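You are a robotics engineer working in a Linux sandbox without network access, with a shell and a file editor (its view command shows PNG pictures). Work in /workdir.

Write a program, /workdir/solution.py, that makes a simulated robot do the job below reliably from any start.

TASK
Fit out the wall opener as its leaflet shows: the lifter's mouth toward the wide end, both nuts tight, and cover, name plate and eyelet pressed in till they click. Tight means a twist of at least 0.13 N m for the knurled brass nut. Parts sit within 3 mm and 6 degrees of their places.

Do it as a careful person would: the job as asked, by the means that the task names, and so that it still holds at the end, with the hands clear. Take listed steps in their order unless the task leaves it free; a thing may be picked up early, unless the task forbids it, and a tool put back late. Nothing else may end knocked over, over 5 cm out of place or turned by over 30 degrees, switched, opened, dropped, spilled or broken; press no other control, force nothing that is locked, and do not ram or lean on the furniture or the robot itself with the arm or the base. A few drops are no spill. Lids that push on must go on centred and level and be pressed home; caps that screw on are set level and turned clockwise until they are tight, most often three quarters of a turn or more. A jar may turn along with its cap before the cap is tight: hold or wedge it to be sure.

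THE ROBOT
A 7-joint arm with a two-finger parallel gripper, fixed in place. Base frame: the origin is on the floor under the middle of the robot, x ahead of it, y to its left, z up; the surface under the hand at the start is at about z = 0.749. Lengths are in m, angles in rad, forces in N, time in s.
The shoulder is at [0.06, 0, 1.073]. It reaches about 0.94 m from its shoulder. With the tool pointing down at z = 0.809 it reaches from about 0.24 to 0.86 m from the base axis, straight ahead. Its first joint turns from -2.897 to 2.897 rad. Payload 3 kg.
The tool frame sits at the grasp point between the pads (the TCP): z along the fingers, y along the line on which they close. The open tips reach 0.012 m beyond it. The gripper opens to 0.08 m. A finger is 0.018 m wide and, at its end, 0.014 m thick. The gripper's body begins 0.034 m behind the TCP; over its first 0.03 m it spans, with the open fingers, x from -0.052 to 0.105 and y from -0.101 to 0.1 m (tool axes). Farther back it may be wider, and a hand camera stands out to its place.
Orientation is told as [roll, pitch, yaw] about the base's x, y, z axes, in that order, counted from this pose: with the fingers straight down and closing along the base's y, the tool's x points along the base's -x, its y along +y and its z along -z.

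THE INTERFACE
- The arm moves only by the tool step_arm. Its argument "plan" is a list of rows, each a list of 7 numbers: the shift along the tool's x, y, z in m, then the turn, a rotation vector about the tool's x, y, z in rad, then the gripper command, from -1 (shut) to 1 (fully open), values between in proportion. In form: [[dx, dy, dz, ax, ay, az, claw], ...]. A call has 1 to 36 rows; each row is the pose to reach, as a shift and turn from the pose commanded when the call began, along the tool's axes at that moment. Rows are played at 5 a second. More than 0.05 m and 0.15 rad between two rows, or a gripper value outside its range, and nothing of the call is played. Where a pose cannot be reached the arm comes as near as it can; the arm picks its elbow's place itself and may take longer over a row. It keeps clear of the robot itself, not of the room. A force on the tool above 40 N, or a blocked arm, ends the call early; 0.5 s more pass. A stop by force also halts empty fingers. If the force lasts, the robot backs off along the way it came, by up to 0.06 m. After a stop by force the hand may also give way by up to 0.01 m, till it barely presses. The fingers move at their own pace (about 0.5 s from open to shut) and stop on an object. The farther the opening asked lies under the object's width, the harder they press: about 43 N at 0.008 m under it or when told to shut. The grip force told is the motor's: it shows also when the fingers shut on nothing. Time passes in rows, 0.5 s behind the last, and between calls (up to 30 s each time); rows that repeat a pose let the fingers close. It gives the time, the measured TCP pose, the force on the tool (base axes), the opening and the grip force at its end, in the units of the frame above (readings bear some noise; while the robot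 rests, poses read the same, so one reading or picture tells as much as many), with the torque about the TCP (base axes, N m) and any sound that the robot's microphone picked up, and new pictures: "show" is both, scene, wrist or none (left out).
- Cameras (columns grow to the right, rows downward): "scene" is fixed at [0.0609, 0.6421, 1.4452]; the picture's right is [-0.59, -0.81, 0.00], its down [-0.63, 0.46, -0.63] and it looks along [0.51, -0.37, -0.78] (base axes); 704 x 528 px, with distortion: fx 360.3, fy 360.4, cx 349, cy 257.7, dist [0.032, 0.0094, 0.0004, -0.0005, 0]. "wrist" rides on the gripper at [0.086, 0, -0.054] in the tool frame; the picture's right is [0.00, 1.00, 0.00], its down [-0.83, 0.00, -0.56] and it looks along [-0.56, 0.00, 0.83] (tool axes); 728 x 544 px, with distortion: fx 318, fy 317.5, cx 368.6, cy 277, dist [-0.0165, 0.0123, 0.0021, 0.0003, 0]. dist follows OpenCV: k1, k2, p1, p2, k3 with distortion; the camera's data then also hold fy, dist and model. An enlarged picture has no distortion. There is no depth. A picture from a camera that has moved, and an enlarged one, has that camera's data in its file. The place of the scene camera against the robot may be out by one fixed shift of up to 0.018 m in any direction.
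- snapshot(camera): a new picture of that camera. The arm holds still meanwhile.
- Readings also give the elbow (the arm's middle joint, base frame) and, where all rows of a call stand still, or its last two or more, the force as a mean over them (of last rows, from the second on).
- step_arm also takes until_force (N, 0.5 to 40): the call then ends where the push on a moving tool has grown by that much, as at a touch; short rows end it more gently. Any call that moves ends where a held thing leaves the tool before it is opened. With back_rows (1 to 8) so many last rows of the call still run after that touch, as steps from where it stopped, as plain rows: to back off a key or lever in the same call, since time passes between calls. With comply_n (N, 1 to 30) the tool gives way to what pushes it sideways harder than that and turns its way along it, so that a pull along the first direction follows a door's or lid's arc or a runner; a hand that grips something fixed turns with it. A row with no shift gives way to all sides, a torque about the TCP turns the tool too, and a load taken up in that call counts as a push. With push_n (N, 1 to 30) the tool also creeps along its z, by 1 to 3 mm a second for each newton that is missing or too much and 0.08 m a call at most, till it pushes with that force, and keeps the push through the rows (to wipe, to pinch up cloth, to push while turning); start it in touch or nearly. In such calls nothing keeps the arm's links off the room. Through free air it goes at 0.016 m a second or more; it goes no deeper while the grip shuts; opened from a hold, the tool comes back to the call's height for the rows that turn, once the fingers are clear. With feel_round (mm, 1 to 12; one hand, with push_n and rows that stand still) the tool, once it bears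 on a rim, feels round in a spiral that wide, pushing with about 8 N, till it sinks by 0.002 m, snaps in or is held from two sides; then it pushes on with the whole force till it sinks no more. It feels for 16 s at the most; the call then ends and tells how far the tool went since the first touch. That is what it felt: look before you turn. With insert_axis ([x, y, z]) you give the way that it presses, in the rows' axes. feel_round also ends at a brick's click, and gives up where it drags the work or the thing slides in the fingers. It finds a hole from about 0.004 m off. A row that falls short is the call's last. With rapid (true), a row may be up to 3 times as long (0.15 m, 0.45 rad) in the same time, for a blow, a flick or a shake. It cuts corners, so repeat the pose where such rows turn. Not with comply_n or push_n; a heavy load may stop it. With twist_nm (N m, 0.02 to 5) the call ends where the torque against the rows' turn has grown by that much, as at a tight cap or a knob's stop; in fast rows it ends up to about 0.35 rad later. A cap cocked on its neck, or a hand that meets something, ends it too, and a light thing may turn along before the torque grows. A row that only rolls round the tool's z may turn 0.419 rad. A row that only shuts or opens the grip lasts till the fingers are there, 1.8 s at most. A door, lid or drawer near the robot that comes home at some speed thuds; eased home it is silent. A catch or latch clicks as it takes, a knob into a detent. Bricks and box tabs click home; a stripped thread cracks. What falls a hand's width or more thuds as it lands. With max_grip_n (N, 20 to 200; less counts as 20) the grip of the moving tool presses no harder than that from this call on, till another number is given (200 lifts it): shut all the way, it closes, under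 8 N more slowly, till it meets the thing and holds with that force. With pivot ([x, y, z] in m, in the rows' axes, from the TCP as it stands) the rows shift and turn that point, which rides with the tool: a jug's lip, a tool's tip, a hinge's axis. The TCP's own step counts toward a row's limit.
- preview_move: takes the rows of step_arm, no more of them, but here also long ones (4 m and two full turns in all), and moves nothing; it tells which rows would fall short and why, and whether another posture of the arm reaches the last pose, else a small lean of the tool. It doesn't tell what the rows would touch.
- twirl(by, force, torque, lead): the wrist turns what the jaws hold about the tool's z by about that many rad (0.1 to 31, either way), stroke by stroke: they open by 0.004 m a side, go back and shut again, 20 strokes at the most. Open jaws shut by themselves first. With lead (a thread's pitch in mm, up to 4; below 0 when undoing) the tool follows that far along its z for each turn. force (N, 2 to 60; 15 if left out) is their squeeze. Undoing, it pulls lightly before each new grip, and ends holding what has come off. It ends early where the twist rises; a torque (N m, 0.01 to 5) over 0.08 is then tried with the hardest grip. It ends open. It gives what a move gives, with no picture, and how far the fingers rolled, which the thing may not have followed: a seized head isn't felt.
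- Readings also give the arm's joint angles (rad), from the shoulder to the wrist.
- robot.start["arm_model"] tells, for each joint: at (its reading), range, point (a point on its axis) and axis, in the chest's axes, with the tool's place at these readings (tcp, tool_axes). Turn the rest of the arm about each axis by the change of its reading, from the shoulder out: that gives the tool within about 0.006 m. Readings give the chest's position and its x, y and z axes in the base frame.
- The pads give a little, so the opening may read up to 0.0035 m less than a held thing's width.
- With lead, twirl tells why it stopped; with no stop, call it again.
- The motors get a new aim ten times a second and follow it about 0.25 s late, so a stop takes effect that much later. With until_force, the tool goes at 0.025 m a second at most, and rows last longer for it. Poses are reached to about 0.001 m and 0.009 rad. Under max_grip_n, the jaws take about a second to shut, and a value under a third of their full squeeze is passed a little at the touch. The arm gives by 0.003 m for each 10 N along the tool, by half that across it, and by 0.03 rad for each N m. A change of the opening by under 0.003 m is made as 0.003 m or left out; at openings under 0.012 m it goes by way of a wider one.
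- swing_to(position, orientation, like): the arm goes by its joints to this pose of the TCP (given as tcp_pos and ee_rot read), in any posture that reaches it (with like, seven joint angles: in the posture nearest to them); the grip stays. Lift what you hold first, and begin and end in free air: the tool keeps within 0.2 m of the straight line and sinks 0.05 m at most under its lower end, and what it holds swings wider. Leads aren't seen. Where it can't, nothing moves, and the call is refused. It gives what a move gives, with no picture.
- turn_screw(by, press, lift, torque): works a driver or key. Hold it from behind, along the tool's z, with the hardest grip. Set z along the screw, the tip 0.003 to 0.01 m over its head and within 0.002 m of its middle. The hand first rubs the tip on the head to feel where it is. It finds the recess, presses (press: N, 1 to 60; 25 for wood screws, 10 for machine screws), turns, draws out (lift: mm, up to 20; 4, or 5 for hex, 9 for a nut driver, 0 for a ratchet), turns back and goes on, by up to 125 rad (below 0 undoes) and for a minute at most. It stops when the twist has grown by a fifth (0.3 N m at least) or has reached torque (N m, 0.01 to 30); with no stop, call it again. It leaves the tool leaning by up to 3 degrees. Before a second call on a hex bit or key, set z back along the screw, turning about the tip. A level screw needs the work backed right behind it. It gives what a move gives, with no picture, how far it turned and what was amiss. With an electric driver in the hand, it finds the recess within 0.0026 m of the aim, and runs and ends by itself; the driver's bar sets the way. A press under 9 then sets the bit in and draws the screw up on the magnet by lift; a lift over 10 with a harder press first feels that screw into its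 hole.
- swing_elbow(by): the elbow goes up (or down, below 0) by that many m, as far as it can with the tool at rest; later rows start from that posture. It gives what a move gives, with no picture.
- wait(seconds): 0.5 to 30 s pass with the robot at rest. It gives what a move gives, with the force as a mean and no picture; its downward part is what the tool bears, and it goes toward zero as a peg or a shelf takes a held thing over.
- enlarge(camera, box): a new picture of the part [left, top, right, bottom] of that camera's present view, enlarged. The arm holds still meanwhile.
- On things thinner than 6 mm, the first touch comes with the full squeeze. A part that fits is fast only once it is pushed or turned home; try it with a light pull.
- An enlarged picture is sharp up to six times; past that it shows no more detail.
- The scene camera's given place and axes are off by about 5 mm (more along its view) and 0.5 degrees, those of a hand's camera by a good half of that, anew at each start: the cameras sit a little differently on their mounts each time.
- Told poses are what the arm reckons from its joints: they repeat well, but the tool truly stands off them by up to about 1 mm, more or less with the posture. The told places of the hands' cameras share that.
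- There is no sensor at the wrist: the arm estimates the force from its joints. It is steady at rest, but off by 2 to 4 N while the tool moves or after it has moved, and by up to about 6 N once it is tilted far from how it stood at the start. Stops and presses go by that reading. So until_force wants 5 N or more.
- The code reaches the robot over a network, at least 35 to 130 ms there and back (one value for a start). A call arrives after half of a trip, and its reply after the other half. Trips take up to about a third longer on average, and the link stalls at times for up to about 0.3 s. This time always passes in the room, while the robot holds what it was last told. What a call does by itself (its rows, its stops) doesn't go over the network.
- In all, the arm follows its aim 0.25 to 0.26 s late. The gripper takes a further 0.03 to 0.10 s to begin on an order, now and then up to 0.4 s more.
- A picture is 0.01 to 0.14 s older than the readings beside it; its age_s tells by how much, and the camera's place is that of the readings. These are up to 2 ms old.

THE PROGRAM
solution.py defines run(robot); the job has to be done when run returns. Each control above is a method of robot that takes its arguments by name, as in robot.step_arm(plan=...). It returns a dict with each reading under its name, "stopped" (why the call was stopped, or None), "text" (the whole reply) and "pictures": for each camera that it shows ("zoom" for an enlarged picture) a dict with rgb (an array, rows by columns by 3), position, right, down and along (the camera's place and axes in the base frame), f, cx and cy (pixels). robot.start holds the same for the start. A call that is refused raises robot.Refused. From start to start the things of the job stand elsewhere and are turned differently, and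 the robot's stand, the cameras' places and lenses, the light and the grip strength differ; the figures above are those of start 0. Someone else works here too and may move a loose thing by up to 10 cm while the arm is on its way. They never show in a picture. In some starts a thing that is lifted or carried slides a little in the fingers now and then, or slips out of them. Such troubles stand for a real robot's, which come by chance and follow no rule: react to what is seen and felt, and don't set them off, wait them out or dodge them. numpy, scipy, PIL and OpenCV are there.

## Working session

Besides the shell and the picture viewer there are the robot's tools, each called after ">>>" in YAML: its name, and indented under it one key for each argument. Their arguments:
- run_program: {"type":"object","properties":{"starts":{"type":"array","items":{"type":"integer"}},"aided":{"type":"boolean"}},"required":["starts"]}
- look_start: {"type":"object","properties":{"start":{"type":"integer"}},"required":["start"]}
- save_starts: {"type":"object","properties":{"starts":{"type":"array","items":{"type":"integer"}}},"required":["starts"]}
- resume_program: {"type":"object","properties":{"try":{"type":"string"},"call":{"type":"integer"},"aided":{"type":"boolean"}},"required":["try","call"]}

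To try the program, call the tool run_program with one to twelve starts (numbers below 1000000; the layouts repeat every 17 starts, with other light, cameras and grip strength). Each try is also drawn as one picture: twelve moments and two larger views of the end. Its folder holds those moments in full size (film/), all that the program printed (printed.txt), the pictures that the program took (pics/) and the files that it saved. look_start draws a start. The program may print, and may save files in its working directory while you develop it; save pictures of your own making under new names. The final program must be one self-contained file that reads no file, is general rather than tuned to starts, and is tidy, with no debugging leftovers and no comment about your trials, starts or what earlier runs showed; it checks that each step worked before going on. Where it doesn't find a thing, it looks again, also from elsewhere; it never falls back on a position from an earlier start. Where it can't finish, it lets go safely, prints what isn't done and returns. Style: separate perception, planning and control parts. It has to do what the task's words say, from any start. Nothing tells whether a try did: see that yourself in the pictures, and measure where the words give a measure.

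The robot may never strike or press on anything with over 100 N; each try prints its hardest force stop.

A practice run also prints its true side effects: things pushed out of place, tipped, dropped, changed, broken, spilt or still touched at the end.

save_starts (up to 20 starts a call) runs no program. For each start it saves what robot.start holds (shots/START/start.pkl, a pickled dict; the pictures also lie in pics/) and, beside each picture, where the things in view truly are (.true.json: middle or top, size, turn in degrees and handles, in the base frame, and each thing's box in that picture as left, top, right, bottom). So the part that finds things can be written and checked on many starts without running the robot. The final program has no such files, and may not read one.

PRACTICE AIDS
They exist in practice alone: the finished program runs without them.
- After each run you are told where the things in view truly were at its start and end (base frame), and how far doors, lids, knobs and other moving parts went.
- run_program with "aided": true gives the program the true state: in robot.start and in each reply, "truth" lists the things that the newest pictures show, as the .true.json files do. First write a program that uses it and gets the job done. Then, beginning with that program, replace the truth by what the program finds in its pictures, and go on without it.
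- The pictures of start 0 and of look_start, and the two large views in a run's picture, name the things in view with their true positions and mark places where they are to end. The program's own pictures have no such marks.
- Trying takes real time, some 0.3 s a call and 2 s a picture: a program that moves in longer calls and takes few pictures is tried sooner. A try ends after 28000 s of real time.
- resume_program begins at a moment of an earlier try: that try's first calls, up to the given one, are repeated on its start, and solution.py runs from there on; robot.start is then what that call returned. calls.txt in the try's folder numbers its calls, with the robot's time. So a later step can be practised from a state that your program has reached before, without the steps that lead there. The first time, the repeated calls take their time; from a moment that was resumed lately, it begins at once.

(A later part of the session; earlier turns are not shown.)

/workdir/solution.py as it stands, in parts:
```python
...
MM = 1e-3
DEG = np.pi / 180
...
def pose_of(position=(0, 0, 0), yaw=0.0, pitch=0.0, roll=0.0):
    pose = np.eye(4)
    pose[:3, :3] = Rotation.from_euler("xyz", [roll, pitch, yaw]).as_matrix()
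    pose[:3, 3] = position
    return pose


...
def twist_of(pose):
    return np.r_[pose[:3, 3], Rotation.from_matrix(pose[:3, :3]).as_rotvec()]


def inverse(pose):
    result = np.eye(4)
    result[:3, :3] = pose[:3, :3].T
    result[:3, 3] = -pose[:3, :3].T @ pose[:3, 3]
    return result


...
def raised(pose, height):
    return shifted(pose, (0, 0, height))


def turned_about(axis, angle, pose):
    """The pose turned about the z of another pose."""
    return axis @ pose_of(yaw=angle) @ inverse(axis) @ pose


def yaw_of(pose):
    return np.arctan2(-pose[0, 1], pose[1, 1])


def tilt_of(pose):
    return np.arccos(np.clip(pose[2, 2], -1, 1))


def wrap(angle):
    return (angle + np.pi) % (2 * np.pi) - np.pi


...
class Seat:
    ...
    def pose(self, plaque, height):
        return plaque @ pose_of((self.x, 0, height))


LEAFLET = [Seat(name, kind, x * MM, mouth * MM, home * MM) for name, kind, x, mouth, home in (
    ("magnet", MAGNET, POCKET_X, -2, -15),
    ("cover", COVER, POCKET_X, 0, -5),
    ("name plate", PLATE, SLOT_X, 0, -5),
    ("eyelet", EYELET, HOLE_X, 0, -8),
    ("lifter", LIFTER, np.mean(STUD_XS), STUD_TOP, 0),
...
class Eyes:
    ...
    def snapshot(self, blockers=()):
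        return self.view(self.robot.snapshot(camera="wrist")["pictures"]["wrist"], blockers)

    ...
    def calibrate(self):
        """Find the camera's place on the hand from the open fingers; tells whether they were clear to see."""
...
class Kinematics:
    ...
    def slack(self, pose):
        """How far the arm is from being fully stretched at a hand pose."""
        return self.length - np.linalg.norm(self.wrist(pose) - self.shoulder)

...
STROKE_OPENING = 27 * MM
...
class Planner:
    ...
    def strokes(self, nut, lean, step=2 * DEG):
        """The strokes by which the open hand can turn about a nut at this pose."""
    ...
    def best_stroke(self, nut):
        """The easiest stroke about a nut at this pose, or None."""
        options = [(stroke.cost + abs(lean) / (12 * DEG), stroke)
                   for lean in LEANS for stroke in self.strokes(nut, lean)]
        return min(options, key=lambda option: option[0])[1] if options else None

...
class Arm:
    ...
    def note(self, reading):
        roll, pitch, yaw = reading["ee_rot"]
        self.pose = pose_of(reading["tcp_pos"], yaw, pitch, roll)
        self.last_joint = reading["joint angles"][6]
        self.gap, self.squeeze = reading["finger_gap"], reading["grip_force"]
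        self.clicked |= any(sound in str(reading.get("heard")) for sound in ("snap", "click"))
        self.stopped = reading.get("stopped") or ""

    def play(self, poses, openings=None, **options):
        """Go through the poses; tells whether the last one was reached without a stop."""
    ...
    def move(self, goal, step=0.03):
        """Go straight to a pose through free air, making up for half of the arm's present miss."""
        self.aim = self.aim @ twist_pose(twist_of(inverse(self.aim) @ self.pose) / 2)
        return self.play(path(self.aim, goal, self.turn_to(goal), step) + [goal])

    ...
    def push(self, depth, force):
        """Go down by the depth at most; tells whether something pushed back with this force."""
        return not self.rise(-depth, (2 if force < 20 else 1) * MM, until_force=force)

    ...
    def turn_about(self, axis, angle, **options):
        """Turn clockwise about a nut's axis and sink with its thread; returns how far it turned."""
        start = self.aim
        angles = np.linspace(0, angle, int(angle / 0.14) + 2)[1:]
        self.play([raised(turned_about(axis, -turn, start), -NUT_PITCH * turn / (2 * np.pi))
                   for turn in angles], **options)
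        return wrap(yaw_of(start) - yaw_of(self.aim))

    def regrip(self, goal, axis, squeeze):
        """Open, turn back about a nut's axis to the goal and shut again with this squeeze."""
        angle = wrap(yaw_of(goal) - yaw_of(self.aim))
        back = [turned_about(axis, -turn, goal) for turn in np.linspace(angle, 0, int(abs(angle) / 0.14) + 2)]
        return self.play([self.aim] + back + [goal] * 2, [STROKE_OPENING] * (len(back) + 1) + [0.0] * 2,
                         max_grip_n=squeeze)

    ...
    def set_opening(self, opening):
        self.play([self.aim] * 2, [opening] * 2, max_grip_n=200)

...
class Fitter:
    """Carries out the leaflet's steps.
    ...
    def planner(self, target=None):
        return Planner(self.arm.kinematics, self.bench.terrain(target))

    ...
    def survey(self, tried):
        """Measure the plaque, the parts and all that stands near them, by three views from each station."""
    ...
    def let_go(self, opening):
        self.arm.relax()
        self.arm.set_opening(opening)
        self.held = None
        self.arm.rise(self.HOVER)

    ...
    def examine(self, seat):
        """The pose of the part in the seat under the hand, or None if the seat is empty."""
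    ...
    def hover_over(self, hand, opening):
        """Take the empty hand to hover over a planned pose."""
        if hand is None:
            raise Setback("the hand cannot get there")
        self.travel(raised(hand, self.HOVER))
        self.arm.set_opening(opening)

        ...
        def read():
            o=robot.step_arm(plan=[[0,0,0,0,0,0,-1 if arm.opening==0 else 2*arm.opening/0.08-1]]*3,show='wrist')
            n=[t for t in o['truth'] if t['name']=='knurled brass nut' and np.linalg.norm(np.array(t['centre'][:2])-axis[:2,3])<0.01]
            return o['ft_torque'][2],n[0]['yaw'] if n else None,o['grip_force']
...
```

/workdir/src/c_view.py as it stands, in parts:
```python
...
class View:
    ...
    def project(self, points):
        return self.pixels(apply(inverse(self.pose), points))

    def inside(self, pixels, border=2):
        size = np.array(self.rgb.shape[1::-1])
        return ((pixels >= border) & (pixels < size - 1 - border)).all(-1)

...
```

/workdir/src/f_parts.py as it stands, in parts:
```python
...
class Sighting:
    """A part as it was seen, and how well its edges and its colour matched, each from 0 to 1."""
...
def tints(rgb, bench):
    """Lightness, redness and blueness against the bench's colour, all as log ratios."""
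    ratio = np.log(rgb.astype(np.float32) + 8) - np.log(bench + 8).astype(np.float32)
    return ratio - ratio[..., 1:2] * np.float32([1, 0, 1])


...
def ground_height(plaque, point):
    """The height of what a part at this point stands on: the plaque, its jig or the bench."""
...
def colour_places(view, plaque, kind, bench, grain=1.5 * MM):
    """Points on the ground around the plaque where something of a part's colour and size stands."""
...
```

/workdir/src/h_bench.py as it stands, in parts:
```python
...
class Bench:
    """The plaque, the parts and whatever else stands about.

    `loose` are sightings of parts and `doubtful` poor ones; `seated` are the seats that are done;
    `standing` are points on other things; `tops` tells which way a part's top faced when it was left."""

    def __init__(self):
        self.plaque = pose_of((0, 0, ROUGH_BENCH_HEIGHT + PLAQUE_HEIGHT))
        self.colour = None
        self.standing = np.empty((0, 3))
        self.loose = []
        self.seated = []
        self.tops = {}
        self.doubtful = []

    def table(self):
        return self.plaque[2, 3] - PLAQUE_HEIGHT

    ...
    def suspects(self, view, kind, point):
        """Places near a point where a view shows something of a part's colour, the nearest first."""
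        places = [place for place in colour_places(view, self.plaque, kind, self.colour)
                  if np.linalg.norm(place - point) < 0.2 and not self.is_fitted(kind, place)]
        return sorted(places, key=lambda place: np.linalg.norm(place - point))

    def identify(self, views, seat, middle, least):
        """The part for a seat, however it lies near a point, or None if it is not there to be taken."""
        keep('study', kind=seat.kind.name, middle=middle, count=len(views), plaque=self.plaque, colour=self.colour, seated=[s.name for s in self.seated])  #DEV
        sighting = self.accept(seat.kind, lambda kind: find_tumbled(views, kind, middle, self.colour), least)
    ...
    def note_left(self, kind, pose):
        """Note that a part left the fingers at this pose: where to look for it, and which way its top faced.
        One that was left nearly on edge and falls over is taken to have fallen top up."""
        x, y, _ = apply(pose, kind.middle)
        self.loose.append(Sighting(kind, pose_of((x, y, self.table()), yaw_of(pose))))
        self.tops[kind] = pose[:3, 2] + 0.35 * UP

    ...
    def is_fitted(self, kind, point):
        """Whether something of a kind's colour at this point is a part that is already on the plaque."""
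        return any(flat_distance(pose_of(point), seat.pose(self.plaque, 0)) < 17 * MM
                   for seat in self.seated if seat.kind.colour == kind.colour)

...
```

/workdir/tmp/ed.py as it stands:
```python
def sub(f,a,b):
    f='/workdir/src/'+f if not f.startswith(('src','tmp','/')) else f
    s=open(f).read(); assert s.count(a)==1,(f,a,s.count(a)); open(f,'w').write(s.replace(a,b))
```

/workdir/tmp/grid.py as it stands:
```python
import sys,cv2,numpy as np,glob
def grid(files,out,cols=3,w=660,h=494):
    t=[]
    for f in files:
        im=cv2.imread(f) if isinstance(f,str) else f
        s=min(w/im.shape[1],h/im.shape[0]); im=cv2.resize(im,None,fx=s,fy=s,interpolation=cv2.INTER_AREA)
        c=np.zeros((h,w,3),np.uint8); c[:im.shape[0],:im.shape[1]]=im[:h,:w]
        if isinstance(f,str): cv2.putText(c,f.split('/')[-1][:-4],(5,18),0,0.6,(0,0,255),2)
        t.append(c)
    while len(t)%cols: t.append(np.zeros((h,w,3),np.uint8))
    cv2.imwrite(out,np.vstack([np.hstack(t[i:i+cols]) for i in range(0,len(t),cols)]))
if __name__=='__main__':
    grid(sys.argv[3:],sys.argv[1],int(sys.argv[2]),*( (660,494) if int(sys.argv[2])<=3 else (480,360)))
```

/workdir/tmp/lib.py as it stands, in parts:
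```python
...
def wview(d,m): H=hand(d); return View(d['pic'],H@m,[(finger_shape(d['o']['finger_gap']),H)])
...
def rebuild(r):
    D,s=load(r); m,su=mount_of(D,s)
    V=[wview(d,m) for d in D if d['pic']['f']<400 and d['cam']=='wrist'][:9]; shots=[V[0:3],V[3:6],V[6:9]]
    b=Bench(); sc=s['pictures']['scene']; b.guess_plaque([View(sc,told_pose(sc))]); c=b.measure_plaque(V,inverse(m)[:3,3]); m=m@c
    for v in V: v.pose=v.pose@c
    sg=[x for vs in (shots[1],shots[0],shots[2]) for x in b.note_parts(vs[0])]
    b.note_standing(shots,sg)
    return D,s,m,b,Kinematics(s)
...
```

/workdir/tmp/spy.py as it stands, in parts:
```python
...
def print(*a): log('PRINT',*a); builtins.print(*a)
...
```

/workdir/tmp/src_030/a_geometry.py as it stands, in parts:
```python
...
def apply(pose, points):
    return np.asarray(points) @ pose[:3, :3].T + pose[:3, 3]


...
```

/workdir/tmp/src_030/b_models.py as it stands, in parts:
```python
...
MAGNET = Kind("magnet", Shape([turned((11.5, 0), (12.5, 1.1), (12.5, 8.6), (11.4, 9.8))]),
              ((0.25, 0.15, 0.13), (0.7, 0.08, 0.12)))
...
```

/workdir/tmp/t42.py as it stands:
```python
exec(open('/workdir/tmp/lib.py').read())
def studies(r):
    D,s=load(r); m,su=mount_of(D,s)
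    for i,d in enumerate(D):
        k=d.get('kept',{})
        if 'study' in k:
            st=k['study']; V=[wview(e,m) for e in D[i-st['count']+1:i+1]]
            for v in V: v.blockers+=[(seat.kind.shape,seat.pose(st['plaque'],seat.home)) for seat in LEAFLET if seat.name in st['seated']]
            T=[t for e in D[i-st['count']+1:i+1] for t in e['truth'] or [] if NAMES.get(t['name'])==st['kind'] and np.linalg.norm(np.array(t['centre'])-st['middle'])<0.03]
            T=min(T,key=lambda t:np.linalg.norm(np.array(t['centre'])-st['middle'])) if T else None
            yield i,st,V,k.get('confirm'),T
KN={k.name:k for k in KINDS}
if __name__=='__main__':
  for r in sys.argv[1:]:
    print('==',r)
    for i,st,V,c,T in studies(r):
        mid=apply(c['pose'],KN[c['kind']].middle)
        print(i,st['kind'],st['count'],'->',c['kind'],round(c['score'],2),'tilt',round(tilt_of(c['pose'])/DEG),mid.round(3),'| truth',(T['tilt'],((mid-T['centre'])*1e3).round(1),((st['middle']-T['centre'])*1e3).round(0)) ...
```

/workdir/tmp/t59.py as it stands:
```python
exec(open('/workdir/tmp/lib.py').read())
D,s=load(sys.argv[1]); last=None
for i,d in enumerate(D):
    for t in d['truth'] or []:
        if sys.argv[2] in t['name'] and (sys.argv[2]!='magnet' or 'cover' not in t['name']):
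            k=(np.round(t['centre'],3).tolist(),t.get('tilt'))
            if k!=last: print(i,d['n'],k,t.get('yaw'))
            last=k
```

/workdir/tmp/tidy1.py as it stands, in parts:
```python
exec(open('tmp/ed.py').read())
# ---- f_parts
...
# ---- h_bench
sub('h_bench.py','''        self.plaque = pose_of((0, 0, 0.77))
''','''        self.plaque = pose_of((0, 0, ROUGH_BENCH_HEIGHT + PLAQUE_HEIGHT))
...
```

```bash
cd /workdir && cat > tmp/gauge.py <<'EOF'

def run(robot):
    robot.start['pictures']=robot.snapshot(camera='wrist')['pictures']
    f=Fitter(robot); arm,b=f.arm,f.bench
    T=robot.snapshot(camera='wrist')['truth']
    p=[t for t in T if t['name']=='opener plaque'][0]
    b.plaque=pose_of((*p['centre'][:2],0.7688),p['yaw']*DEG); b.seated=list(LEAFLET)
    f.eyes.calibrate(); f.survey(0)
    last={}; note=arm.note
    def spy(r): last.update(r); note(r)
    arm.note=spy
    for seat in LEAFLET[5:]:
        planned=seat.pose(b.plaque,seat.home); stroke=f.planner().best_stroke(planned)
        f.hover_over(stroke.start,STROKE_OPENING); f.examine(seat)
        axis=seat.pose(b.plaque,seat.home); start=axis@inverse(planned)@stroke.start
        arm.move(raised(start,16*MM),0.01); arm.push(16*MM,9)
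        def yaw():
            T=robot.snapshot(camera='wrist')['truth']
            return [t['yaw'] for t in T if t['name']=='knurled brass nut' and np.linalg.norm(np.array(t['centre'][:2])-axis[:2,3])<0.01]
        print(seat.name,'stroke',round(stroke.angle/DEG),'lean',round(tilt_of(start)/DEG),yaw())
        for rep in range(2):
          for shut in (False,True):
            arm.set_opening(STROKE_OPENING); arm.move(start,0.01)
            if shut: arm.regrip(start,axis,35)
            rows=[]
            for k in range(12):
                arm.turn_about(axis,stroke.angle/12); rows.append(last['ft_torque'][2])
            print('  shut' if shut else '  open',last['grip_force'],rows,round(np.mean(rows[2:]),3),yaw())
        f.let_go(STROKE_OPENING)
EOF
cat tmp/final_031.py tmp/gauge.py > solution.py
```

```text
(no output)
```

>>> resume_program:
  try: "031_start110"
  call: 514
  aided: true

```text
start 110: the program ran to its end; ended at 1382 s after 164 calls; force stops 0; side effects: none; picture: runs/034_start110/film.png
truly, at the start (base frame, m): pot magnet middle [0.459, 0.448, 0.745], turned -115.0 degrees; hooded iron lifter middle [0.465, 0.544, 0.752], turned -92.0 degrees; walnut magnet cover middle [0.408, 0.389, 0.748], turned -162.0 degrees; green name plate middle [0.496, 0.381, 0.747], turned -145.0 degrees; brass hanging eyelet middle [0.433, 0.681, 0.748], turned 23.0 degrees; knurled brass nut middle [0.478, 0.725, 0.748], turned -24.0 degrees; knurled brass nut middle [0.387, 0.461, 0.748], turned 47.0 degrees; caddy end panel middle [0.485, 0.305, 0.808], turned 0.0 degrees; caddy cross divider middle [0.463, 0.26, 0.779], turned 0.0 degrees; pine slat middle [0.55, 0.215, 0.758], turned -90.0 degrees; caddy end panel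 middle [0.643, 0.26, 0.808], turned 0.0 degrees; pine slat middle [0.55, 0.178, 0.758], turned -90.0 degrees; pine slat middle [0.55, 0.14, 0.758], turned -90.0 degrees; walnut slat middle [0.55, 0.103, 0.758], turned -90.0 degrees; caddy cross divider middle [0.665, 0.305, 0.779], turned 0.0 degrees; walnut slat middle [0.55, 0.065, 0.758], turned -90.0 degrees
truly, at the end (base frame, m): hooded iron lifter middle [0.63, 0.596, 0.781], turned -91.0 degrees; brass hanging eyelet middle [0.63, 0.677, 0.769], turned 72.0 degrees; knurled brass nut middle [0.63, 0.632, 0.783], turned -46.0 degrees; knurled brass nut middle [0.629, 0.56, 0.783], turned 8.0 degrees; opener plaque middle [0.629, 0.56, 0.766], turned -90.0 degrees; leaflet middle [0.881, 0.562, 0.873], turned -92.0 degrees; cherry pocket opener middle [0.535, 0.925, 0.749], turned -87.0 degrees; shipping label middle [0.655, 0.94, 0.815], turned -90.0 degrees; label feeder middle [0.681, 0.94, 0.777], turned -90.0 degrees; blue fixings pack middle [0.435, 0.88, 0.755], turned -95.0 degrees; caddy cross divider middle [0.665, 0.305, 0.779], turned 0.0 degrees; caddy end panel middle [0.485, 0.305, 0.808], turned 0.0 degrees; caddy end panel middle [0.643, 0.26, 0.808], turned 0.0 degrees; round balm tin middle [0.435, 0.965, 0.754], turned -90.0 degrees; caddy cross divider middle [0.463, 0.26, 0.779], turned 0.0 degrees; pine slat middle [0.55, 0.215, 0.758], turned -90.0 degrees
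first nut stroke 52 lean 8 [9.0]
  open 0.1 [0.1, 0.0, 0.03, 0.12, 0.06, 0.05, -0.08, 0.24, 0.07, -0.07, 0.05, 0.05] 0.052 [9.0]
  shut 32.3 [0.52, 0.33, 0.33, 0.3, 0.27, 0.15, 0.22, 0.24, 0.42, 0.36, 0.32, 0.34] 0.295 [8.0]
  open 0.1 [0.06, 0.11, 0.09, 0.04, -0.06, 0.12, 0.05, 0.12, -0.03, 0.0, 0.17, 0.09] 0.059 [8.0]
  shut 31.8 [0.37, 0.46, 0.2, 0.25, 0.15, 0.2, -0.07, 0.09, 0.34, 0.27, 0.17, 0.1] 0.17 [7.0]
second nut stroke 58 lean 29 [-45.0]
  open 0.1 [0.04, -0.01, -0.02, 0.05, 0.11, 0.11, 0.04, -0.08, -0.1, 0.01, -0.04, 0.04] 0.012 [-45.0]
  shut 31.8 [0.18, 0.05, 0.15, 0.08, -0.12, 0.14, 0.32, 0.43, 0.42, 0.1, 0.23, -0.02] 0.173 [-46.0]
  open 0.1 [0.01, -0.05, -0.08, 0.01, -0.02, -0.07, -0.01, -0.12, -0.01, -0.01, 0.09, 0.16] -0.006 [-46.0]
  shut 31.8 [0.07, 0.08, 0.04, 0.16, -0.09, 0.18, 0.29, 0.23, 0.26, 0.1, 0.09, 0.03] 0.129 [-46.0]
```

```bash
cd /workdir && python - <<'EOF'
s=open('tmp/gauge.py').read()
i=s.index('        for rep in range(2):')
s=s[:i]+'''        for shut in (False,True):
          for th in ((0.1,0.15,0.2,0.25) if not shut else (0.2,0.3,0.4,0.5)):
            res=[]
            for rep in range(6):
                arm.set_opening(STROKE_OPENING); arm.move(start,0.01)
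                if shut: arm.regrip(start,axis,35)
                a=arm.turn_about(axis,stroke.angle,twist_nm=th); res.append(round(a/DEG) if 'torque' in arm.stopped else '-')
            print('  shut' if shut else '  open',th,res,yaw())
        f.let_go(STROKE_OPENING)
'''
open('tmp/gauge.py','w').write(s)
EOF
cat tmp/final_031.py tmp/gauge.py > solution.py
```

```text
(no output)
```

>>> resume_program:
  try: "031_start110"
  call: 514
  aided: true

```text
start 110: the program ran to its end; ended at 1850 s after 392 calls; force stops 0; side effects: none; picture: runs/035_start110/film.png
truly, at the start (base frame, m): pot magnet middle [0.459, 0.448, 0.745], turned -115.0 degrees; hooded iron lifter middle [0.465, 0.544, 0.752], turned -92.0 degrees; walnut magnet cover middle [0.408, 0.389, 0.748], turned -162.0 degrees; green name plate middle [0.496, 0.381, 0.747], turned -145.0 degrees; brass hanging eyelet middle [0.433, 0.681, 0.748], turned 23.0 degrees; knurled brass nut middle [0.478, 0.725, 0.748], turned -24.0 degrees; knurled brass nut middle [0.387, 0.461, 0.748], turned 47.0 degrees; caddy end panel middle [0.485, 0.305, 0.808], turned 0.0 degrees; caddy cross divider middle [0.463, 0.26, 0.779], turned 0.0 degrees; pine slat middle [0.55, 0.215, 0.758], turned -90.0 degrees; caddy end panel middle [0.643, 0.26, 0.808], turned 0.0 degrees; pine slat middle [0.55, 0.178, 0.758], turned -90.0 degrees; pine slat middle [0.55, 0.14, 0.758], turned -90.0 degrees; walnut slat middle [0.55, 0.103, 0.758], turned -90.0 degrees; caddy cross divider middle [0.665, 0.305, 0.779], turned 0.0 degrees; walnut slat middle [0.55, 0.065, 0.758], turned -90.0 degrees
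truly, at the end (base frame, m): hooded iron lifter middle [0.63, 0.596, 0.781], turned -91.0 degrees; brass hanging eyelet middle [0.631, 0.677, 0.769], turned 72.0 degrees; knurled brass nut middle [0.63, 0.632, 0.783], turned -48.0 degrees; knurled brass nut middle [0.63, 0.56, 0.783], turned 7.0 degrees; opener plaque middle [0.63, 0.56, 0.766], turned -90.0 degrees; leaflet middle [0.881, 0.562, 0.873], turned -92.0 degrees; cherry pocket opener middle [0.535, 0.925, 0.749], turned -87.0 degrees; shipping label middle [0.655, 0.94, 0.815], turned -90.0 degrees; label feeder middle [0.681, 0.94, 0.777], turned -90.0 degrees; blue fixings pack middle [0.435, 0.88, 0.755], turned -95.0 degrees; caddy cross divider middle [0.665, 0.305, 0.779], turned 0.0 degrees; caddy end panel middle [0.485, 0.305, 0.808], turned 0.0 degrees; caddy end panel middle [0.643, 0.26, 0.808], turned 0.0 degrees; round balm tin middle [0.435, 0.965, 0.754], turned -90.0 degrees; caddy cross divider middle [0.463, 0.26, 0.779], turned 0.0 degrees; pine slat middle [0.55, 0.215, 0.758], turned -90.0 degrees
first nut stroke 52 lean 8 [9.0]
  open 0.1 [39, 4, '-', 40, '-', '-'] [9.0]
  open 0.15 ['-', '-', '-', '-', '-', '-'] [9.0]
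  open 0.2 ['-', '-', 42, '-', '-', '-'] [9.0]
  open 0.25 ['-', '-', '-', '-', '-', '-'] [9.0]
  shut 0.2 [1, 2, 1, 3, 1, 1] [9.0]
  shut 0.3 [4, 5, 2, 5, 3, 2] [9.0]
  shut 0.4 [7, '-', '-', 3, '-', '-'] [8.0]
  shut 0.5 ['-', '-', '-', '-', 5, '-'] [7.0]
second nut stroke 58 lean 29 [-45.0]
  open 0.1 ['-', '-', '-', '-', '-', '-'] [-45.0]
  open 0.15 ['-', '-', '-', '-', '-', '-'] [-45.0]
  open 0.2 ['-', '-', '-', '-', '-', '-'] [-45.0]
  open 0.25 ['-', '-', '-', '-', '-', '-'] [-45.0]
  shut 0.2 [0, '-', '-', '-', '-', '-'] [-46.0]
  shut 0.3 [31, 31, '-', '-', '-', '-'] [-47.0]
  shut 0.4 ['-', '-', '-', '-', '-', '-'] [-47.0]
  shut 0.5 ['-', '-', '-', '-', '-', '-'] [-48.0]
```

```bash
cd /workdir && python - <<'EOF'
s=open('tmp/gauge.py').read()
i=s.index('        for shut in (False,True):')
s=s[:i]+'''        end=turned_about(axis,-stroke.angle,start)
        def stroke_at(opening,undo=False):
            a,z=(end,start) if undo else (start,end)
            arm.set_opening(STROKE_OPENING)
            ang=wrap(yaw_of(a)-yaw_of(arm.aim))
            arm.play([turned_about(axis,-t,a) for t in np.linspace(ang,0,int(abs(ang)/0.14)+2)]+[a])
            arm.set_opening(opening); g=arm.squeeze
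            arm.play([turned_about(axis,t*(1 if undo else -1),a) for t in np.linspace(0,stroke.angle,9)[1:]])
            return round(g,1),round(arm.squeeze,1),yaw()[0]
        for k in range(4): print('  undo',stroke_at(0.0,True))
        for op in (19.3,18.5,17.5,16.5,15,13.5,0):
            print('  opening',op,[stroke_at(op*MM) for k in range(6 if op>19 else 3)])
        f.let_go(STROKE_OPENING)
'''
open('tmp/gauge.py','w').write(s)
EOF
cat tmp/final_031.py tmp/gauge.py > solution.py
```

```text
(no output)
```

>>> resume_program:
  try: "031_start110"
  call: 514
  aided: true

```text
start 110: the program ran to its end; ended at 1675 s after 320 calls; force stops 0; side effects: none; picture: runs/036_start110/film.png
truly, at the start (base frame, m): pot magnet middle [0.459, 0.448, 0.745], turned -115.0 degrees; hooded iron lifter middle [0.465, 0.544, 0.752], turned -92.0 degrees; walnut magnet cover middle [0.408, 0.389, 0.748], turned -162.0 degrees; green name plate middle [0.496, 0.381, 0.747], turned -145.0 degrees; brass hanging eyelet middle [0.433, 0.681, 0.748], turned 23.0 degrees; knurled brass nut middle [0.478, 0.725, 0.748], turned -24.0 degrees; knurled brass nut middle [0.387, 0.461, 0.748], turned 47.0 degrees; caddy end panel middle [0.485, 0.305, 0.808], turned 0.0 degrees; caddy cross divider middle [0.463, 0.26, 0.779], turned 0.0 degrees; pine slat middle [0.55, 0.215, 0.758], turned -90.0 degrees; caddy end panel middle [0.643, 0.26, 0.808], turned 0.0 degrees; pine slat middle [0.55, 0.178, 0.758], turned -90.0 degrees; pine slat middle [0.55, 0.14, 0.758], turned -90.0 degrees; walnut slat middle [0.55, 0.103, 0.758], turned -90.0 degrees; caddy cross divider middle [0.665, 0.305, 0.779], turned 0.0 degrees; walnut slat middle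 [0.55, 0.065, 0.758], turned -90.0 degrees
truly, at the end (base frame, m): hooded iron lifter middle [0.63, 0.596, 0.781], turned -91.0 degrees; brass hanging eyelet middle [0.63, 0.677, 0.769], turned 72.0 degrees; knurled brass nut middle [0.63, 0.632, 0.783], turned -45.0 degrees; knurled brass nut middle [0.63, 0.56, 0.783], turned 8.0 degrees; opener plaque middle [0.63, 0.56, 0.766], turned -90.0 degrees; leaflet middle [0.881, 0.562, 0.873], turned -92.0 degrees; cherry pocket opener middle [0.535, 0.925, 0.749], turned -87.0 degrees; shipping label middle [0.655, 0.94, 0.815], turned -90.0 degrees; label feeder middle [0.681, 0.94, 0.777], turned -90.0 degrees; blue fixings pack middle [0.435, 0.88, 0.755], turned -95.0 degrees; caddy cross divider middle [0.665, 0.305, 0.779], turned 0.0 degrees; caddy end panel middle [0.485, 0.305, 0.808], turned 0.0 degrees; caddy end panel middle [0.643, 0.26, 0.808], turned 0.0 degrees; round balm tin middle [0.435, 0.965, 0.754], turned -90.0 degrees; caddy cross divider middle [0.463, 0.26, 0.779], turned 0.0 degrees; pine slat middle [0.55, 0.215, 0.758], turned -90.0 degrees
first nut stroke 52 lean 8 [9.0]
  undo (31.3, 32.1, 10.0)
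  undo (31.6, 31.7, 10.0)
  undo (31.7, 32.5, 10.0)
  undo (32.1, 32.3, 10.0)
  opening 19.3 [(3.3, 5.5, 10.0), (3.6, 5.8, 10.0), (32.1, 5.1, 9.0), (3.7, 5.8, 10.0), (3.6, 6.1, 9.0), (31.0, 31.6, 9.0)]
  opening 18.5 [(8.7, 11.5, 9.0), (4.9, 10.8, 9.0), (5.1, 10.5, 9.0)]
  opening 17.5 [(9.8, 13.2, 9.0), (8.8, 13.7, 10.0), (10.0, 13.9, 10.0)]
  opening 16.5 [(15.5, 17.7, 10.0), (15.5, 17.3, 10.0), (16.0, 17.9, 9.0)]
  opening 15 [(19.2, 21.2, 9.0), (19.0, 24.3, 9.0), (19.2, 20.5, 9.0)]
  opening 13.5 [(31.9, 31.7, 9.0), (31.8, 32.6, 9.0), (31.8, 31.7, 9.0)]
  opening 0 [(32.1, 32.3, 8.0), (31.9, 32.2, 8.0), (31.7, 31.5, 8.0)]
second nut stroke 58 lean 29 [-45.0]
  undo (32.1, 32.5, -44.0)
  undo (32.3, 31.9, -43.0)
  undo (31.9, 32.1, -43.0)
  undo (31.8, 31.7, -43.0)
  opening 19.3 [(6.7, 6.0, -43.0), (3.9, 3.7, -43.0), (7.5, 6.5, -43.0), (4.3, 3.4, -43.0), (6.7, 6.2, -43.0), (3.8, 4.1, -43.0)]
  opening 18.5 [(9.7, 8.9, -43.0), (9.4, 9.0, -43.0), (9.7, 9.3, -43.0)]
  opening 17.5 [(12.6, 12.2, -43.0), (12.3, 12.1, -44.0), (12.3, 12.6, -44.0)]
  opening 16.5 [(18.6, 18.7, -44.0), (16.4, 15.8, -44.0), (17.9, 18.5, -44.0)]
  opening 15 [(25.3, 25.0, -44.0), (25.2, 24.3, -44.0), (24.8, 24.6, -44.0)]
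  opening 13.5 [(31.7, 31.2, -44.0), (31.7, 31.3, -44.0), (31.4, 31.4, -44.0)]
  opening 0 [(32.1, 31.7, -44.0), (32.5, 31.7, -45.0), (32.2, 32.5, -45.0)]
```

```bash
cd /workdir && cat > tmp/gauge.py <<'EOF'

def run(robot):
    robot.start['pictures']=robot.snapshot(camera='wrist')['pictures']
    f=Fitter(robot); arm,b=f.arm,f.bench
    T=robot.snapshot(camera='wrist')['truth']
    p=[t for t in T if t['name']=='opener plaque'][0]
    b.plaque=pose_of((*p['centre'][:2],0.7688),p['yaw']*DEG); b.seated=list(LEAFLET)
    f.eyes.calibrate(); f.survey(0)
    last={}; note=arm.note
    def spy(r): last.update(r); note(r)
    arm.note=spy
    for seat,lean in ((LEAFLET[5],29),(LEAFLET[6],29),(LEAFLET[6],22),(LEAFLET[6],36)):
        planned=seat.pose(b.plaque,seat.home); S=f.planner().strokes(planned,lean*DEG)
        if not S: print(seat.name,lean,'none'); continue
        stroke=min(S,key=lambda s:s.cost)
        f.hover_over(stroke.start,STROKE_OPENING); f.examine(seat)
        axis=seat.pose(b.plaque,seat.home); start=axis@inverse(planned)@stroke.start
        arm.move(raised(start,16*MM),0.01); arm.push(16*MM,9)
        print(seat.name,'stroke',round(stroke.angle/DEG),'lean',round(tilt_of(start)/DEG),'slack',round(arm.kinematics.slack(start),3),last['joint angles'])
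        for th in (0.2,0.3):
            res=[]
            for rep in range(5):
                arm.regrip(start,axis,35); t0=last['ft_torque'][2]
                a=arm.turn_about(axis,stroke.angle,twist_nm=th); res.append((t0,round(a/DEG) if 'torque' in arm.stopped else '-'))
            print('  shut',th,res)
        arm.regrip(start,axis,35); print('   F0',last['contact_force'],last['ft_torque'])
        for k in range(6):
            arm.turn_about(axis,stroke.angle/6); print('   ',last['contact_force'],last['ft_torque'],(twist_of(inverse(arm.aim)@arm.pose)*1e3).round(1),last['finger_gap'])
        f.let_go(STROKE_OPENING)
EOF
cat tmp/final_031.py tmp/gauge.py > solution.py
```

```text
(no output)
```

>>> resume_program:
  try: "031_start110"
  call: 514
  aided: true

```text
start 110: the program ran to its end; ended at 1426 s after 128 calls; force stops 0; side effects: none; picture: runs/037_start110/film.png
truly, at the start (base frame, m): pot magnet middle [0.459, 0.448, 0.745], turned -115.0 degrees; hooded iron lifter middle [0.465, 0.544, 0.752], turned -92.0 degrees; walnut magnet cover middle [0.408, 0.389, 0.748], turned -162.0 degrees; green name plate middle [0.496, 0.381, 0.747], turned -145.0 degrees; brass hanging eyelet middle [0.433, 0.681, 0.748], turned 23.0 degrees; knurled brass nut middle [0.478, 0.725, 0.748], turned -24.0 degrees; knurled brass nut middle [0.387, 0.461, 0.748], turned 47.0 degrees; caddy end panel middle [0.485, 0.305, 0.808], turned 0.0 degrees; caddy cross divider middle [0.463, 0.26, 0.779], turned 0.0 degrees; pine slat middle [0.55, 0.215, 0.758], turned -90.0 degrees; caddy end panel middle [0.643, 0.26, 0.808], turned 0.0 degrees; pine slat middle [0.55, 0.178, 0.758], turned -90.0 degrees; pine slat middle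 [0.55, 0.14, 0.758], turned -90.0 degrees; walnut slat middle [0.55, 0.103, 0.758], turned -90.0 degrees; caddy cross divider middle [0.665, 0.305, 0.779], turned 0.0 degrees; walnut slat middle [0.55, 0.065, 0.758], turned -90.0 degrees
truly, at the end (base frame, m): hooded iron lifter middle [0.63, 0.596, 0.781], turned -91.0 degrees; walnut magnet cover middle [0.63, 0.508, 0.772], turned -175.0 degrees; green name plate middle [0.629, 0.452, 0.771], turned -91.0 degrees; brass hanging eyelet middle [0.631, 0.677, 0.769], turned 72.0 degrees; knurled brass nut middle [0.63, 0.632, 0.783], turned -48.0 degrees; knurled brass nut middle [0.63, 0.56, 0.783], turned 9.0 degrees; opener plaque middle [0.63, 0.56, 0.766], turned -90.0 degrees; leaflet middle [0.881, 0.562, 0.873], turned -92.0 degrees; cherry pocket opener middle [0.535, 0.925, 0.749], turned -87.0 degrees; shipping label middle [0.655, 0.94, 0.815], turned -90.0 degrees; label feeder middle [0.681, 0.94, 0.777], turned -90.0 degrees; blue fixings pack middle [0.435, 0.88, 0.755], turned -95.0 degrees; caddy cross divider middle [0.665, 0.305, 0.779], turned 0.0 degrees; caddy end panel middle [0.485, 0.305, 0.808], turned 0.0 degrees; caddy end panel middle [0.643, 0.26, 0.808], turned 0.0 degrees; round balm tin middle [0.435, 0.965, 0.754], turned -90.0 degrees
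first nut 29 none
second nut stroke 26 lean 29 slack 0.03 [0.773, 1.194, 0.096, 1.054, 0.079, 0.401, -3.457]
  shut 0.2 [(0.15, 0), (0.04, '-'), (0.17, 0), (0.25, 1), (-0.05, '-')]
  shut 0.3 [(0.21, '-'), (0.13, '-'), (0.01, '-'), (0.06, '-'), (-0.05, '-')]
   F0 [-1.0, -3.5, -0.4] [0.06, 0.07, -0.05]
    [-0.3, -1.1, -0.3] [0.11, -0.13, 0.26] [-0.2 -0.1 -0.4 -4.4 -1.1  8. ] 0.0195
    [0.5, -1.4, -1.8] [0.0, -0.03, 0.26] [-0.4 -0.3 -0.4 -2.2 -2.1  7.6] 0.0199
    [-0.4, -1.4, -1.3] [0.01, -0.15, 0.16] [-0.2 -0.2 -0.3 -3.1 -1.1  5.6] 0.0199
    [1.1, -1.0, -1.5] [0.06, -0.07, 0.0] [-0.5 -0.3 -0.3 -2.9 -1.1  5.2] 0.0199
    [-0.3, 0.8, -0.9] [-0.06, -0.19, 0.05] [-0.2 -0.3 -0.1 -2.3 -0.1  0.5] 0.0199
    [-0.7, -0.9, -1.6] [-0.05, -0.12, 0.05] [-0.5 -0.3 -0.2 -2.7 -1.1 -2.4] 0.0197
second nut stroke 26 lean 22 slack 0.015 [0.803, 1.257, 0.044, 0.874, 0.122, 0.648, -3.527]
  shut 0.2 [(-0.06, 4), (0.05, 4), (-0.02, '-'), (0.12, 4), (-0.2, 2)]
  shut 0.3 [(0.13, '-'), (-0.12, '-'), (0.01, '-'), (-0.19, 8), (0.1, '-')]
   F0 [0.4, -1.3, -0.8] [0.36, -0.01, -0.15]
    [1.4, -2.5, -1.5] [0.16, -0.17, 0.31] [-0.   0.6 -0.  -5.8  4.   9.3] 0.0193
    [0.2, -2.6, -0.6] [0.27, -0.13, 0.31] [-0.2  0.5 -0.  -5.8  5.  11.8] 0.0195
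    [-0.7, -1.3, -0.6] [0.04, -0.13, 0.29] [-0.3  0.6 -0.1 -3.1  7.   7.7] 0.0197
    [-0.4, -1.9, -0.9] [0.15, -0.29, 0.18] [-0.5  0.6 -0.2  0.4  0.   6.4] 0.0199
    [0.9, -1.2, -1.1] [-0.05, -0.15, 0.32] [-0.6  0.6 -0.2  1.4  0.   1.5] 0.0199
    [-0.4, -2.3, -1.9] [0.21, -0.14, 0.11] [-0.5  0.5 -0.1 -2.3  0.   5.8] 0.0199
second nut stroke 24 lean 36 slack 0.042 [0.789, 1.175, 0.075, 1.157, 0.066, 0.187, -3.342]
  shut 0.2 [(-0.05, '-'), (0.06, '-'), (0.0, '-'), (0.23, 0), (0.06, '-')]
  shut 0.3 [(0.15, '-'), (0.06, '-'), (-0.08, '-'), (0.1, '-'), (0.01, '-')]
   F0 [0.2, -1.6, 0.2] [0.09, -0.14, 0.02]
    [-0.6, -1.7, 0.6] [0.13, -0.11, 0.22] [-0.2  0.1  0.4 -6.1  0.7 11.1] 0.0197
    [0.5, -1.7, -0.2] [0.15, -0.03, 0.2] [-0.3  0.   0.4 -7.4 -0.3 10.1] 0.0199
    [0.4, -1.8, -0.6] [0.16, 0.08, 0.26] [-0.2 -0.   0.4 -6.7 -0.3  9.2] 0.0199
    [-3.3, -2.4, -0.2] [-0.04, -0.15, 0.09] [-0.3 -0.1  0.4 -4.2 -0.3  5.8] 0.0199
    [-1.6, -0.5, -1.5] [0.03, -0.06, 0.09] [-0.4 -0.1  0.3 -6.7 -1.3  6.4] 0.0197
    [-1.5, -2.6, 0.3] [0.15, -0.01, -0.07] [-0.2 -0.1  0.5 -4.6 -2.3  2.2] 0.0195
```

```bash
cd /workdir && cp tmp/final_031.py solution.py && python - <<'EOF'
import glob,re
for f in sorted(glob.glob('runs/02[2-7]_*/log.txt')+glob.glob('runs/030_*/log.txt'),key=lambda f:(int(f.split('start')[1].split('/')[0])%17,f)):
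    L=open(f).read().split('\n'); out=[]; cur=None; lastn=-99
    for i,l in enumerate(L):
        m=re.match(r"\s+#(\d+) step_ (\d+) \{'twist_nm': ([\d.]+)",l)
        if m:
            n=int(m[1]); e=re.search(r'\] \[([^\]]*)\] F',l); r=[float(x) for x in e[1].split()]
            if n-lastn>3: out.append(' | rows %s lean %d: '%(m[2],round(r[1])))
            lastn=n; out.append('1' if 'torque grew' in l else '0')
    s=int(f.split('start')[1].split('/')[0])
    if out: print(s%17,f[5:-8],''.join(out))
EOF
```

```text
0 026_start51  | rows 8 lean 0: 10111 | rows 9 lean 0: 111
1 025_start52  | rows 8 lean 0: 111 | rows 9 lean 0: 111
2 026_start53  | rows 8 lean 0: 111 | rows 9 lean 0: 111
3 022_start3  | rows 8 lean 0: 111 | rows 9 lean 0: 100111
3 026_start54  | rows 8 lean 0: 1101101
3 027_start54  | rows 8 lean 0: 111 | rows 9 lean 0: 111
4 024_start21  | rows 8 lean 0: 111
4 026_start55  | rows 8 lean 0: 00111 | rows 9 lean 0: 111
4 027_start72  | rows 8 lean 0: 111 | rows 9 lean 0: 110111
5 025_start22  | rows 8 lean 0: 111 | rows 9 lean 0: 111
6 026_start57  | rows 8 lean 0: 0111 | rows 9 lean 0: 111
6 027_start57  | rows 8 lean 0: 111 | rows 9 lean 0: 111
7 026_start58  | rows 8 lean 0: 111 | rows 9 lean -15: 111
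8 022_start42  | rows 7 lean -8: 111 | rows 8 lean -29: 111
8 025_start59  | rows 7 lean -8: 111 | rows 8 lean -29: 111
8 030_start42  | rows 7 lean -8: 111 | rows 8 lean -29: 0111
8 030_start8  | rows 7 lean -8: 111 | rows 8 lean -29: 0000010111
9 024_start26  | rows 8 lean 0: 111 | rows 9 lean 0: 010111
9 025_start43  | rows 8 lean 0: 111 | rows 9 lean 0: 111
10 024_start27  | rows 8 lean 0: 111 | rows 9 lean 0: 0110000001 | rows 9 lean 0: 111
10 025_start44  | rows 8 lean 0: 111 | rows 9 lean 0: 111
11 022_start45  | rows 8 lean 0: 111 | rows 9 lean 0: 111
11 025_start62  | rows 8 lean 0: 111 | rows 9 lean 0: 111
12 022_start12  | rows 8 lean 0: 111
12 023_start12  | rows 8 lean 0: 111 | rows 9 lean 0: 111
12 026_start63  | rows 8 lean 0: 111 | rows 9 lean 0: 111
12 027_start80  | rows 8 lean 0: 00111 | rows 9 lean 0: 1101011
12 030_start12  | rows 8 lean 0: 111 | rows 9 lean 0: 111
13 024_start30  | rows 8 lean 0: 111
13 025_start13  | rows 8 lean 0: 0111 | rows 9 lean 0: 111
13 026_start64  | rows 8 lean 0: 110111 | rows 9 lean 0: 111
13 027_start64  | rows 8 lean 0: 110111 | rows 9 lean 0: 111
14 025_start48  | rows 8 lean 0: 111 | rows 9 lean 0: 110111
15 022_start49  | rows 8 lean 0: 111 | rows 9 lean 0: 0100111
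15 025_start66  | rows 8 lean 0: 111 | rows 9 lean 0: 110111
15 027_start66  | rows 8 lean 0: 111 | rows 9 lean 0: 111
15 027_start83  | rows 8 lean 0: 111 | rows 9 lean 0: 111
16 022_start50  | rows 8 lean 0: 110111 | rows 9 lean 0: 111
16 025_start67  | rows 8 lean 0: 111 | rows 9 lean 0: 0110101010 | rows 9 lean 0: 0001101010 | rows 9 lean 0: 0111
16 027_start84  | rows 8 lean 0: 111 | rows 9 lean 0: 111
```

```bash
cd /workdir && grep -n "PRINT" runs/030_start25/log.txt | head -20; python tmp/t59.py 030_start25 magnet | head -12; grep -n "PRINT" runs/030_start38/log.txt | tail -22 | head -10;  python tmp/t59.py 030_start38 plate | tail -12; cat tmp/t43.py
```

```text
44:PRINT drop magnet 0.066 -0.071
48:PRINT Setback: the magnet slipped out of the fingers.
83:PRINT Setback: no magnet can be made out.
139:PRINT Setback: no magnet can be made out.
169:PRINT Setback: no magnet can be made out.
201:PRINT Setback: no magnet can be made out.
251:PRINT Setback: no magnet can be made out.
279:PRINT Setback: no magnet can be made out.
307:PRINT Setback: no magnet can be made out.
357:PRINT Setback: no magnet can be made out.
362:PRINT Not done: magnet, cover, name plate, eyelet, lifter, first nut, second nut.
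0 1 ([0.459, 0.448, 0.745], 0) -115.0
14 43 ([0.553, 0.496, 0.77], 55) -112.0
130:PRINT Setback: the cover slipped out of the fingers.
183:PRINT drop cover 0.04 -0.066
187:PRINT Setback: the cover slipped out of the fingers.
330:PRINT drop name plate 0.104 -0.09
334:PRINT Setback: the name plate slipped out of the fingers.
369:PRINT dislodge name plate [0.601 0.426 0.794] [-0.055  0.005  0.   ]
375:PRINT Setback: the tumbled name plate cannot be reached.
433:PRINT dislodge name plate [0.596 0.425 0.789] [-0.055  0.005  0.   ]
439:PRINT Setback: the tumbled name plate cannot be reached.
474:PRINT dislodge name plate [0.596 0.424 0.789] [-0.055  0.005  0.   ]
0 1 ([0.44, 0.4, 0.747], 0) -135.0
62 224 ([0.602, 0.425, 0.763], 85) -135.0
68 246 ([0.597, 0.424, 0.762], 89) -136.0
83 289 ([0.597, 0.424, 0.762], 90) -138.0
89 312 ([0.596, 0.423, 0.761], 90) -138.0
120 382 ([0.594, 0.425, 0.761], 90) -129.0
164 481 ([0.593, 0.424, 0.761], 90) -130.0
exec(open('/workdir/tmp/t42.py').read().split("if __name__")[0])
ims=[]
for a in sys.argv[1:]:
    r,ns=a.split(':'); ns=[int(n) for n in ns.split(',')]
    for i,st,V,c,T in studies(r):
        if i in ns: ims+=[draw(v,KN[c['kind']].shape,c['pose']) if os.environ.get('DRAW') else v.rgb[...,::-1] for v in (V+V)[:4]]
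grid(ims,'tmp/o.png',4,440,330)
```

```bash
cd /workdir && cat > tmp/t61.py <<'EOF'
exec(open('/workdir/tmp/lib.py').read())
D,s,m,b,kin=rebuild('030_start25')
print(len(D),[ (i,d['n'],round(d['pic']['f'])) for i,d in enumerate(D)][10:26])
P=np.array([0.553,0.496,0.77]); print('local',apply(inverse(b.plaque),P))
ims=[]
for i in range(14,24):
    d=D[i]
    if d['pic']['f']<400 and d['cam']=='wrist':
        v=wview(d,m); u=v.project(P[None])[0].astype(int)
        if v.inside(u,40):
            ims.append(cv2.resize(v.rgb[u[1]-40:u[1]+40,u[0]-40:u[0]+40,::-1],None,fx=4,fy=4))
            print(i,np.round(colour_places(v,b.plaque,MAGNET,b.colour),3).tolist(), tints(v.smooth[u[1],u[0]],b.colour).round(2))
grid(ims[:4],'tmp/o.png',4,320,320)
EOF
python tmp/t61.py
```

```text
105 [(10, 21, 318), (11, 23, 318), (12, 24, 1891), (13, 28, 1096), (14, 43, 644), (15, 46, 318), (16, 48, 318), (17, 50, 318), (18, 52, 318), (19, 54, 318), (20, 56, 318), (21, 58, 318), (22, 60, 318), (23, 64, 318), (24, 66, 318), (25, 68, 318)]
local [ 0.06403045 -0.07793473  0.00055012]
15 [[0.793, 0.364, 0.741], [0.793, 0.463, 0.741], [0.793, 0.487, 0.741], [0.793, 0.525, 0.741]] [ 0.01 -0.56 -0.01]
16 [[0.793, 0.508, 0.741], [0.793, 0.493, 0.741], [0.793, 0.466, 0.741]] [ 0.06 -0.69  0.01]
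17 [[0.793, 0.363, 0.741], [0.793, 0.509, 0.741], [0.793, 0.472, 0.741], [0.793, 0.491, 0.741], [0.793, 0.532, 0.741]] [ 0.05 -0.5  -0.  ]
18 [[0.628, 0.942, 0.741], [0.793, 0.537, 0.741], [0.793, 0.555, 0.741]] [ 0.11 -0.4   0.04]
19 [[0.793, 0.364, 0.741], [0.793, 0.47, 0.741], [0.793, 0.511, 0.741], [0.793, 0.496, 0.741]] [ 0.02 -0.48 -0.03]
20 [[0.793, 0.508, 0.741], [0.793, 0.491, 0.741]] [ 0.08 -0.93  0.02]
21 [[0.793, 0.363, 0.741], [0.793, 0.521, 0.741], [0.793, 0.492, 0.741], [0.793, 0.548, 0.741], [0.793, 0.474, 0.741]] [ 0.06 -0.43  0.  ]
22 [[0.63, 0.942, 0.741], [0.793, 0.528, 0.741], [0.793, 0.548, 0.741]] [ 0.11 -0.31  0.04]
23 [[0.794, 0.481, 0.741], [0.794, 0.366, 0.741]] [ 0.09 -0.85  0.05]
```

View /workdir/tmp/o.png

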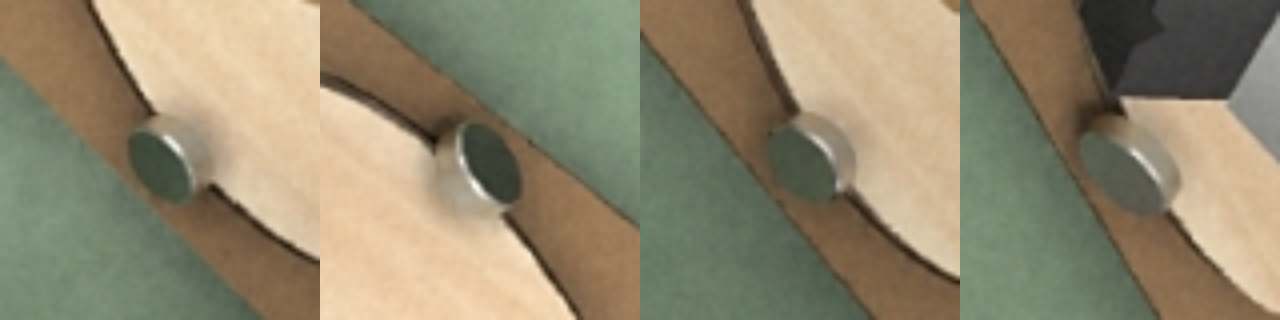

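```bash
cd /workdir && cat > tmp/e2.py <<'EOF'
exec(open('tmp/ed.py').read())
sub('h_bench.py','''    `loose` are sightings of parts and `doubtful` poor ones; `seated` are the seats that are done;
    `standing` are points on other things; `tops` tells which way a part's top faced when it was left."""
''','''    `loose` are sightings of parts and `doubtful` poor ones; `seated` are the seats that are done;
    `standing` are points on other things; `left_at` and `tops` tell where a kind of part last left
    the fingers and which way its top then faced."""
''')
sub('h_bench.py','''        self.tops = {}
''','''        self.left_at, self.tops = {}, {}
''')
sub('h_bench.py','''        """Places near a point where a view shows something of a part's colour, the nearest first."""
        places = [place for place in colour_places(view, self.plaque, kind, self.colour)
                  if np.linalg.norm(place - point) < 0.2 and not self.is_fitted(kind, place)]
        return sorted(places, key=lambda place: np.linalg.norm(place - point))
''','''        """Places near a point where a view shows something of a part's colour, the nearest first.
        Last comes the place where the part was left, as tilted metal takes on other colours."""
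        places = colour_places(view, self.plaque, kind, self.colour)
        places.sort(key=lambda place: np.linalg.norm(place - point))
        places += [self.left_at[kind]] if kind in self.left_at else []
        return [place for place in places
                if np.linalg.norm(place - point) < 0.2 and not self.is_fitted(kind, place)]
''')
sub('h_bench.py','''        x, y, _ = apply(pose, kind.middle)
        self.loose.append(Sighting(kind, pose_of((x, y, self.table()), yaw_of(pose))))
''','''        x, y, z = apply(pose, kind.middle)
        self.loose.append(Sighting(kind, pose_of((x, y, self.table()), yaw_of(pose))))
        self.left_at[kind] = np.array([x, y, ground_height(self.plaque, (x, y, z))])
''')
EOF
python tmp/e2.py; cat tmp/short.py; cat > tmp/short1.py <<'EOF'

LEAFLET[:]=LEAFLET[:1]
EOF
./build.sh tmp/vandal.py tmp/short1.py
```

```text
_fit=Fitter.fit
Fitter.fit=lambda self,seat,tried: _fit(self,seat,tried) if seat in LEAFLET[:3] else None
```

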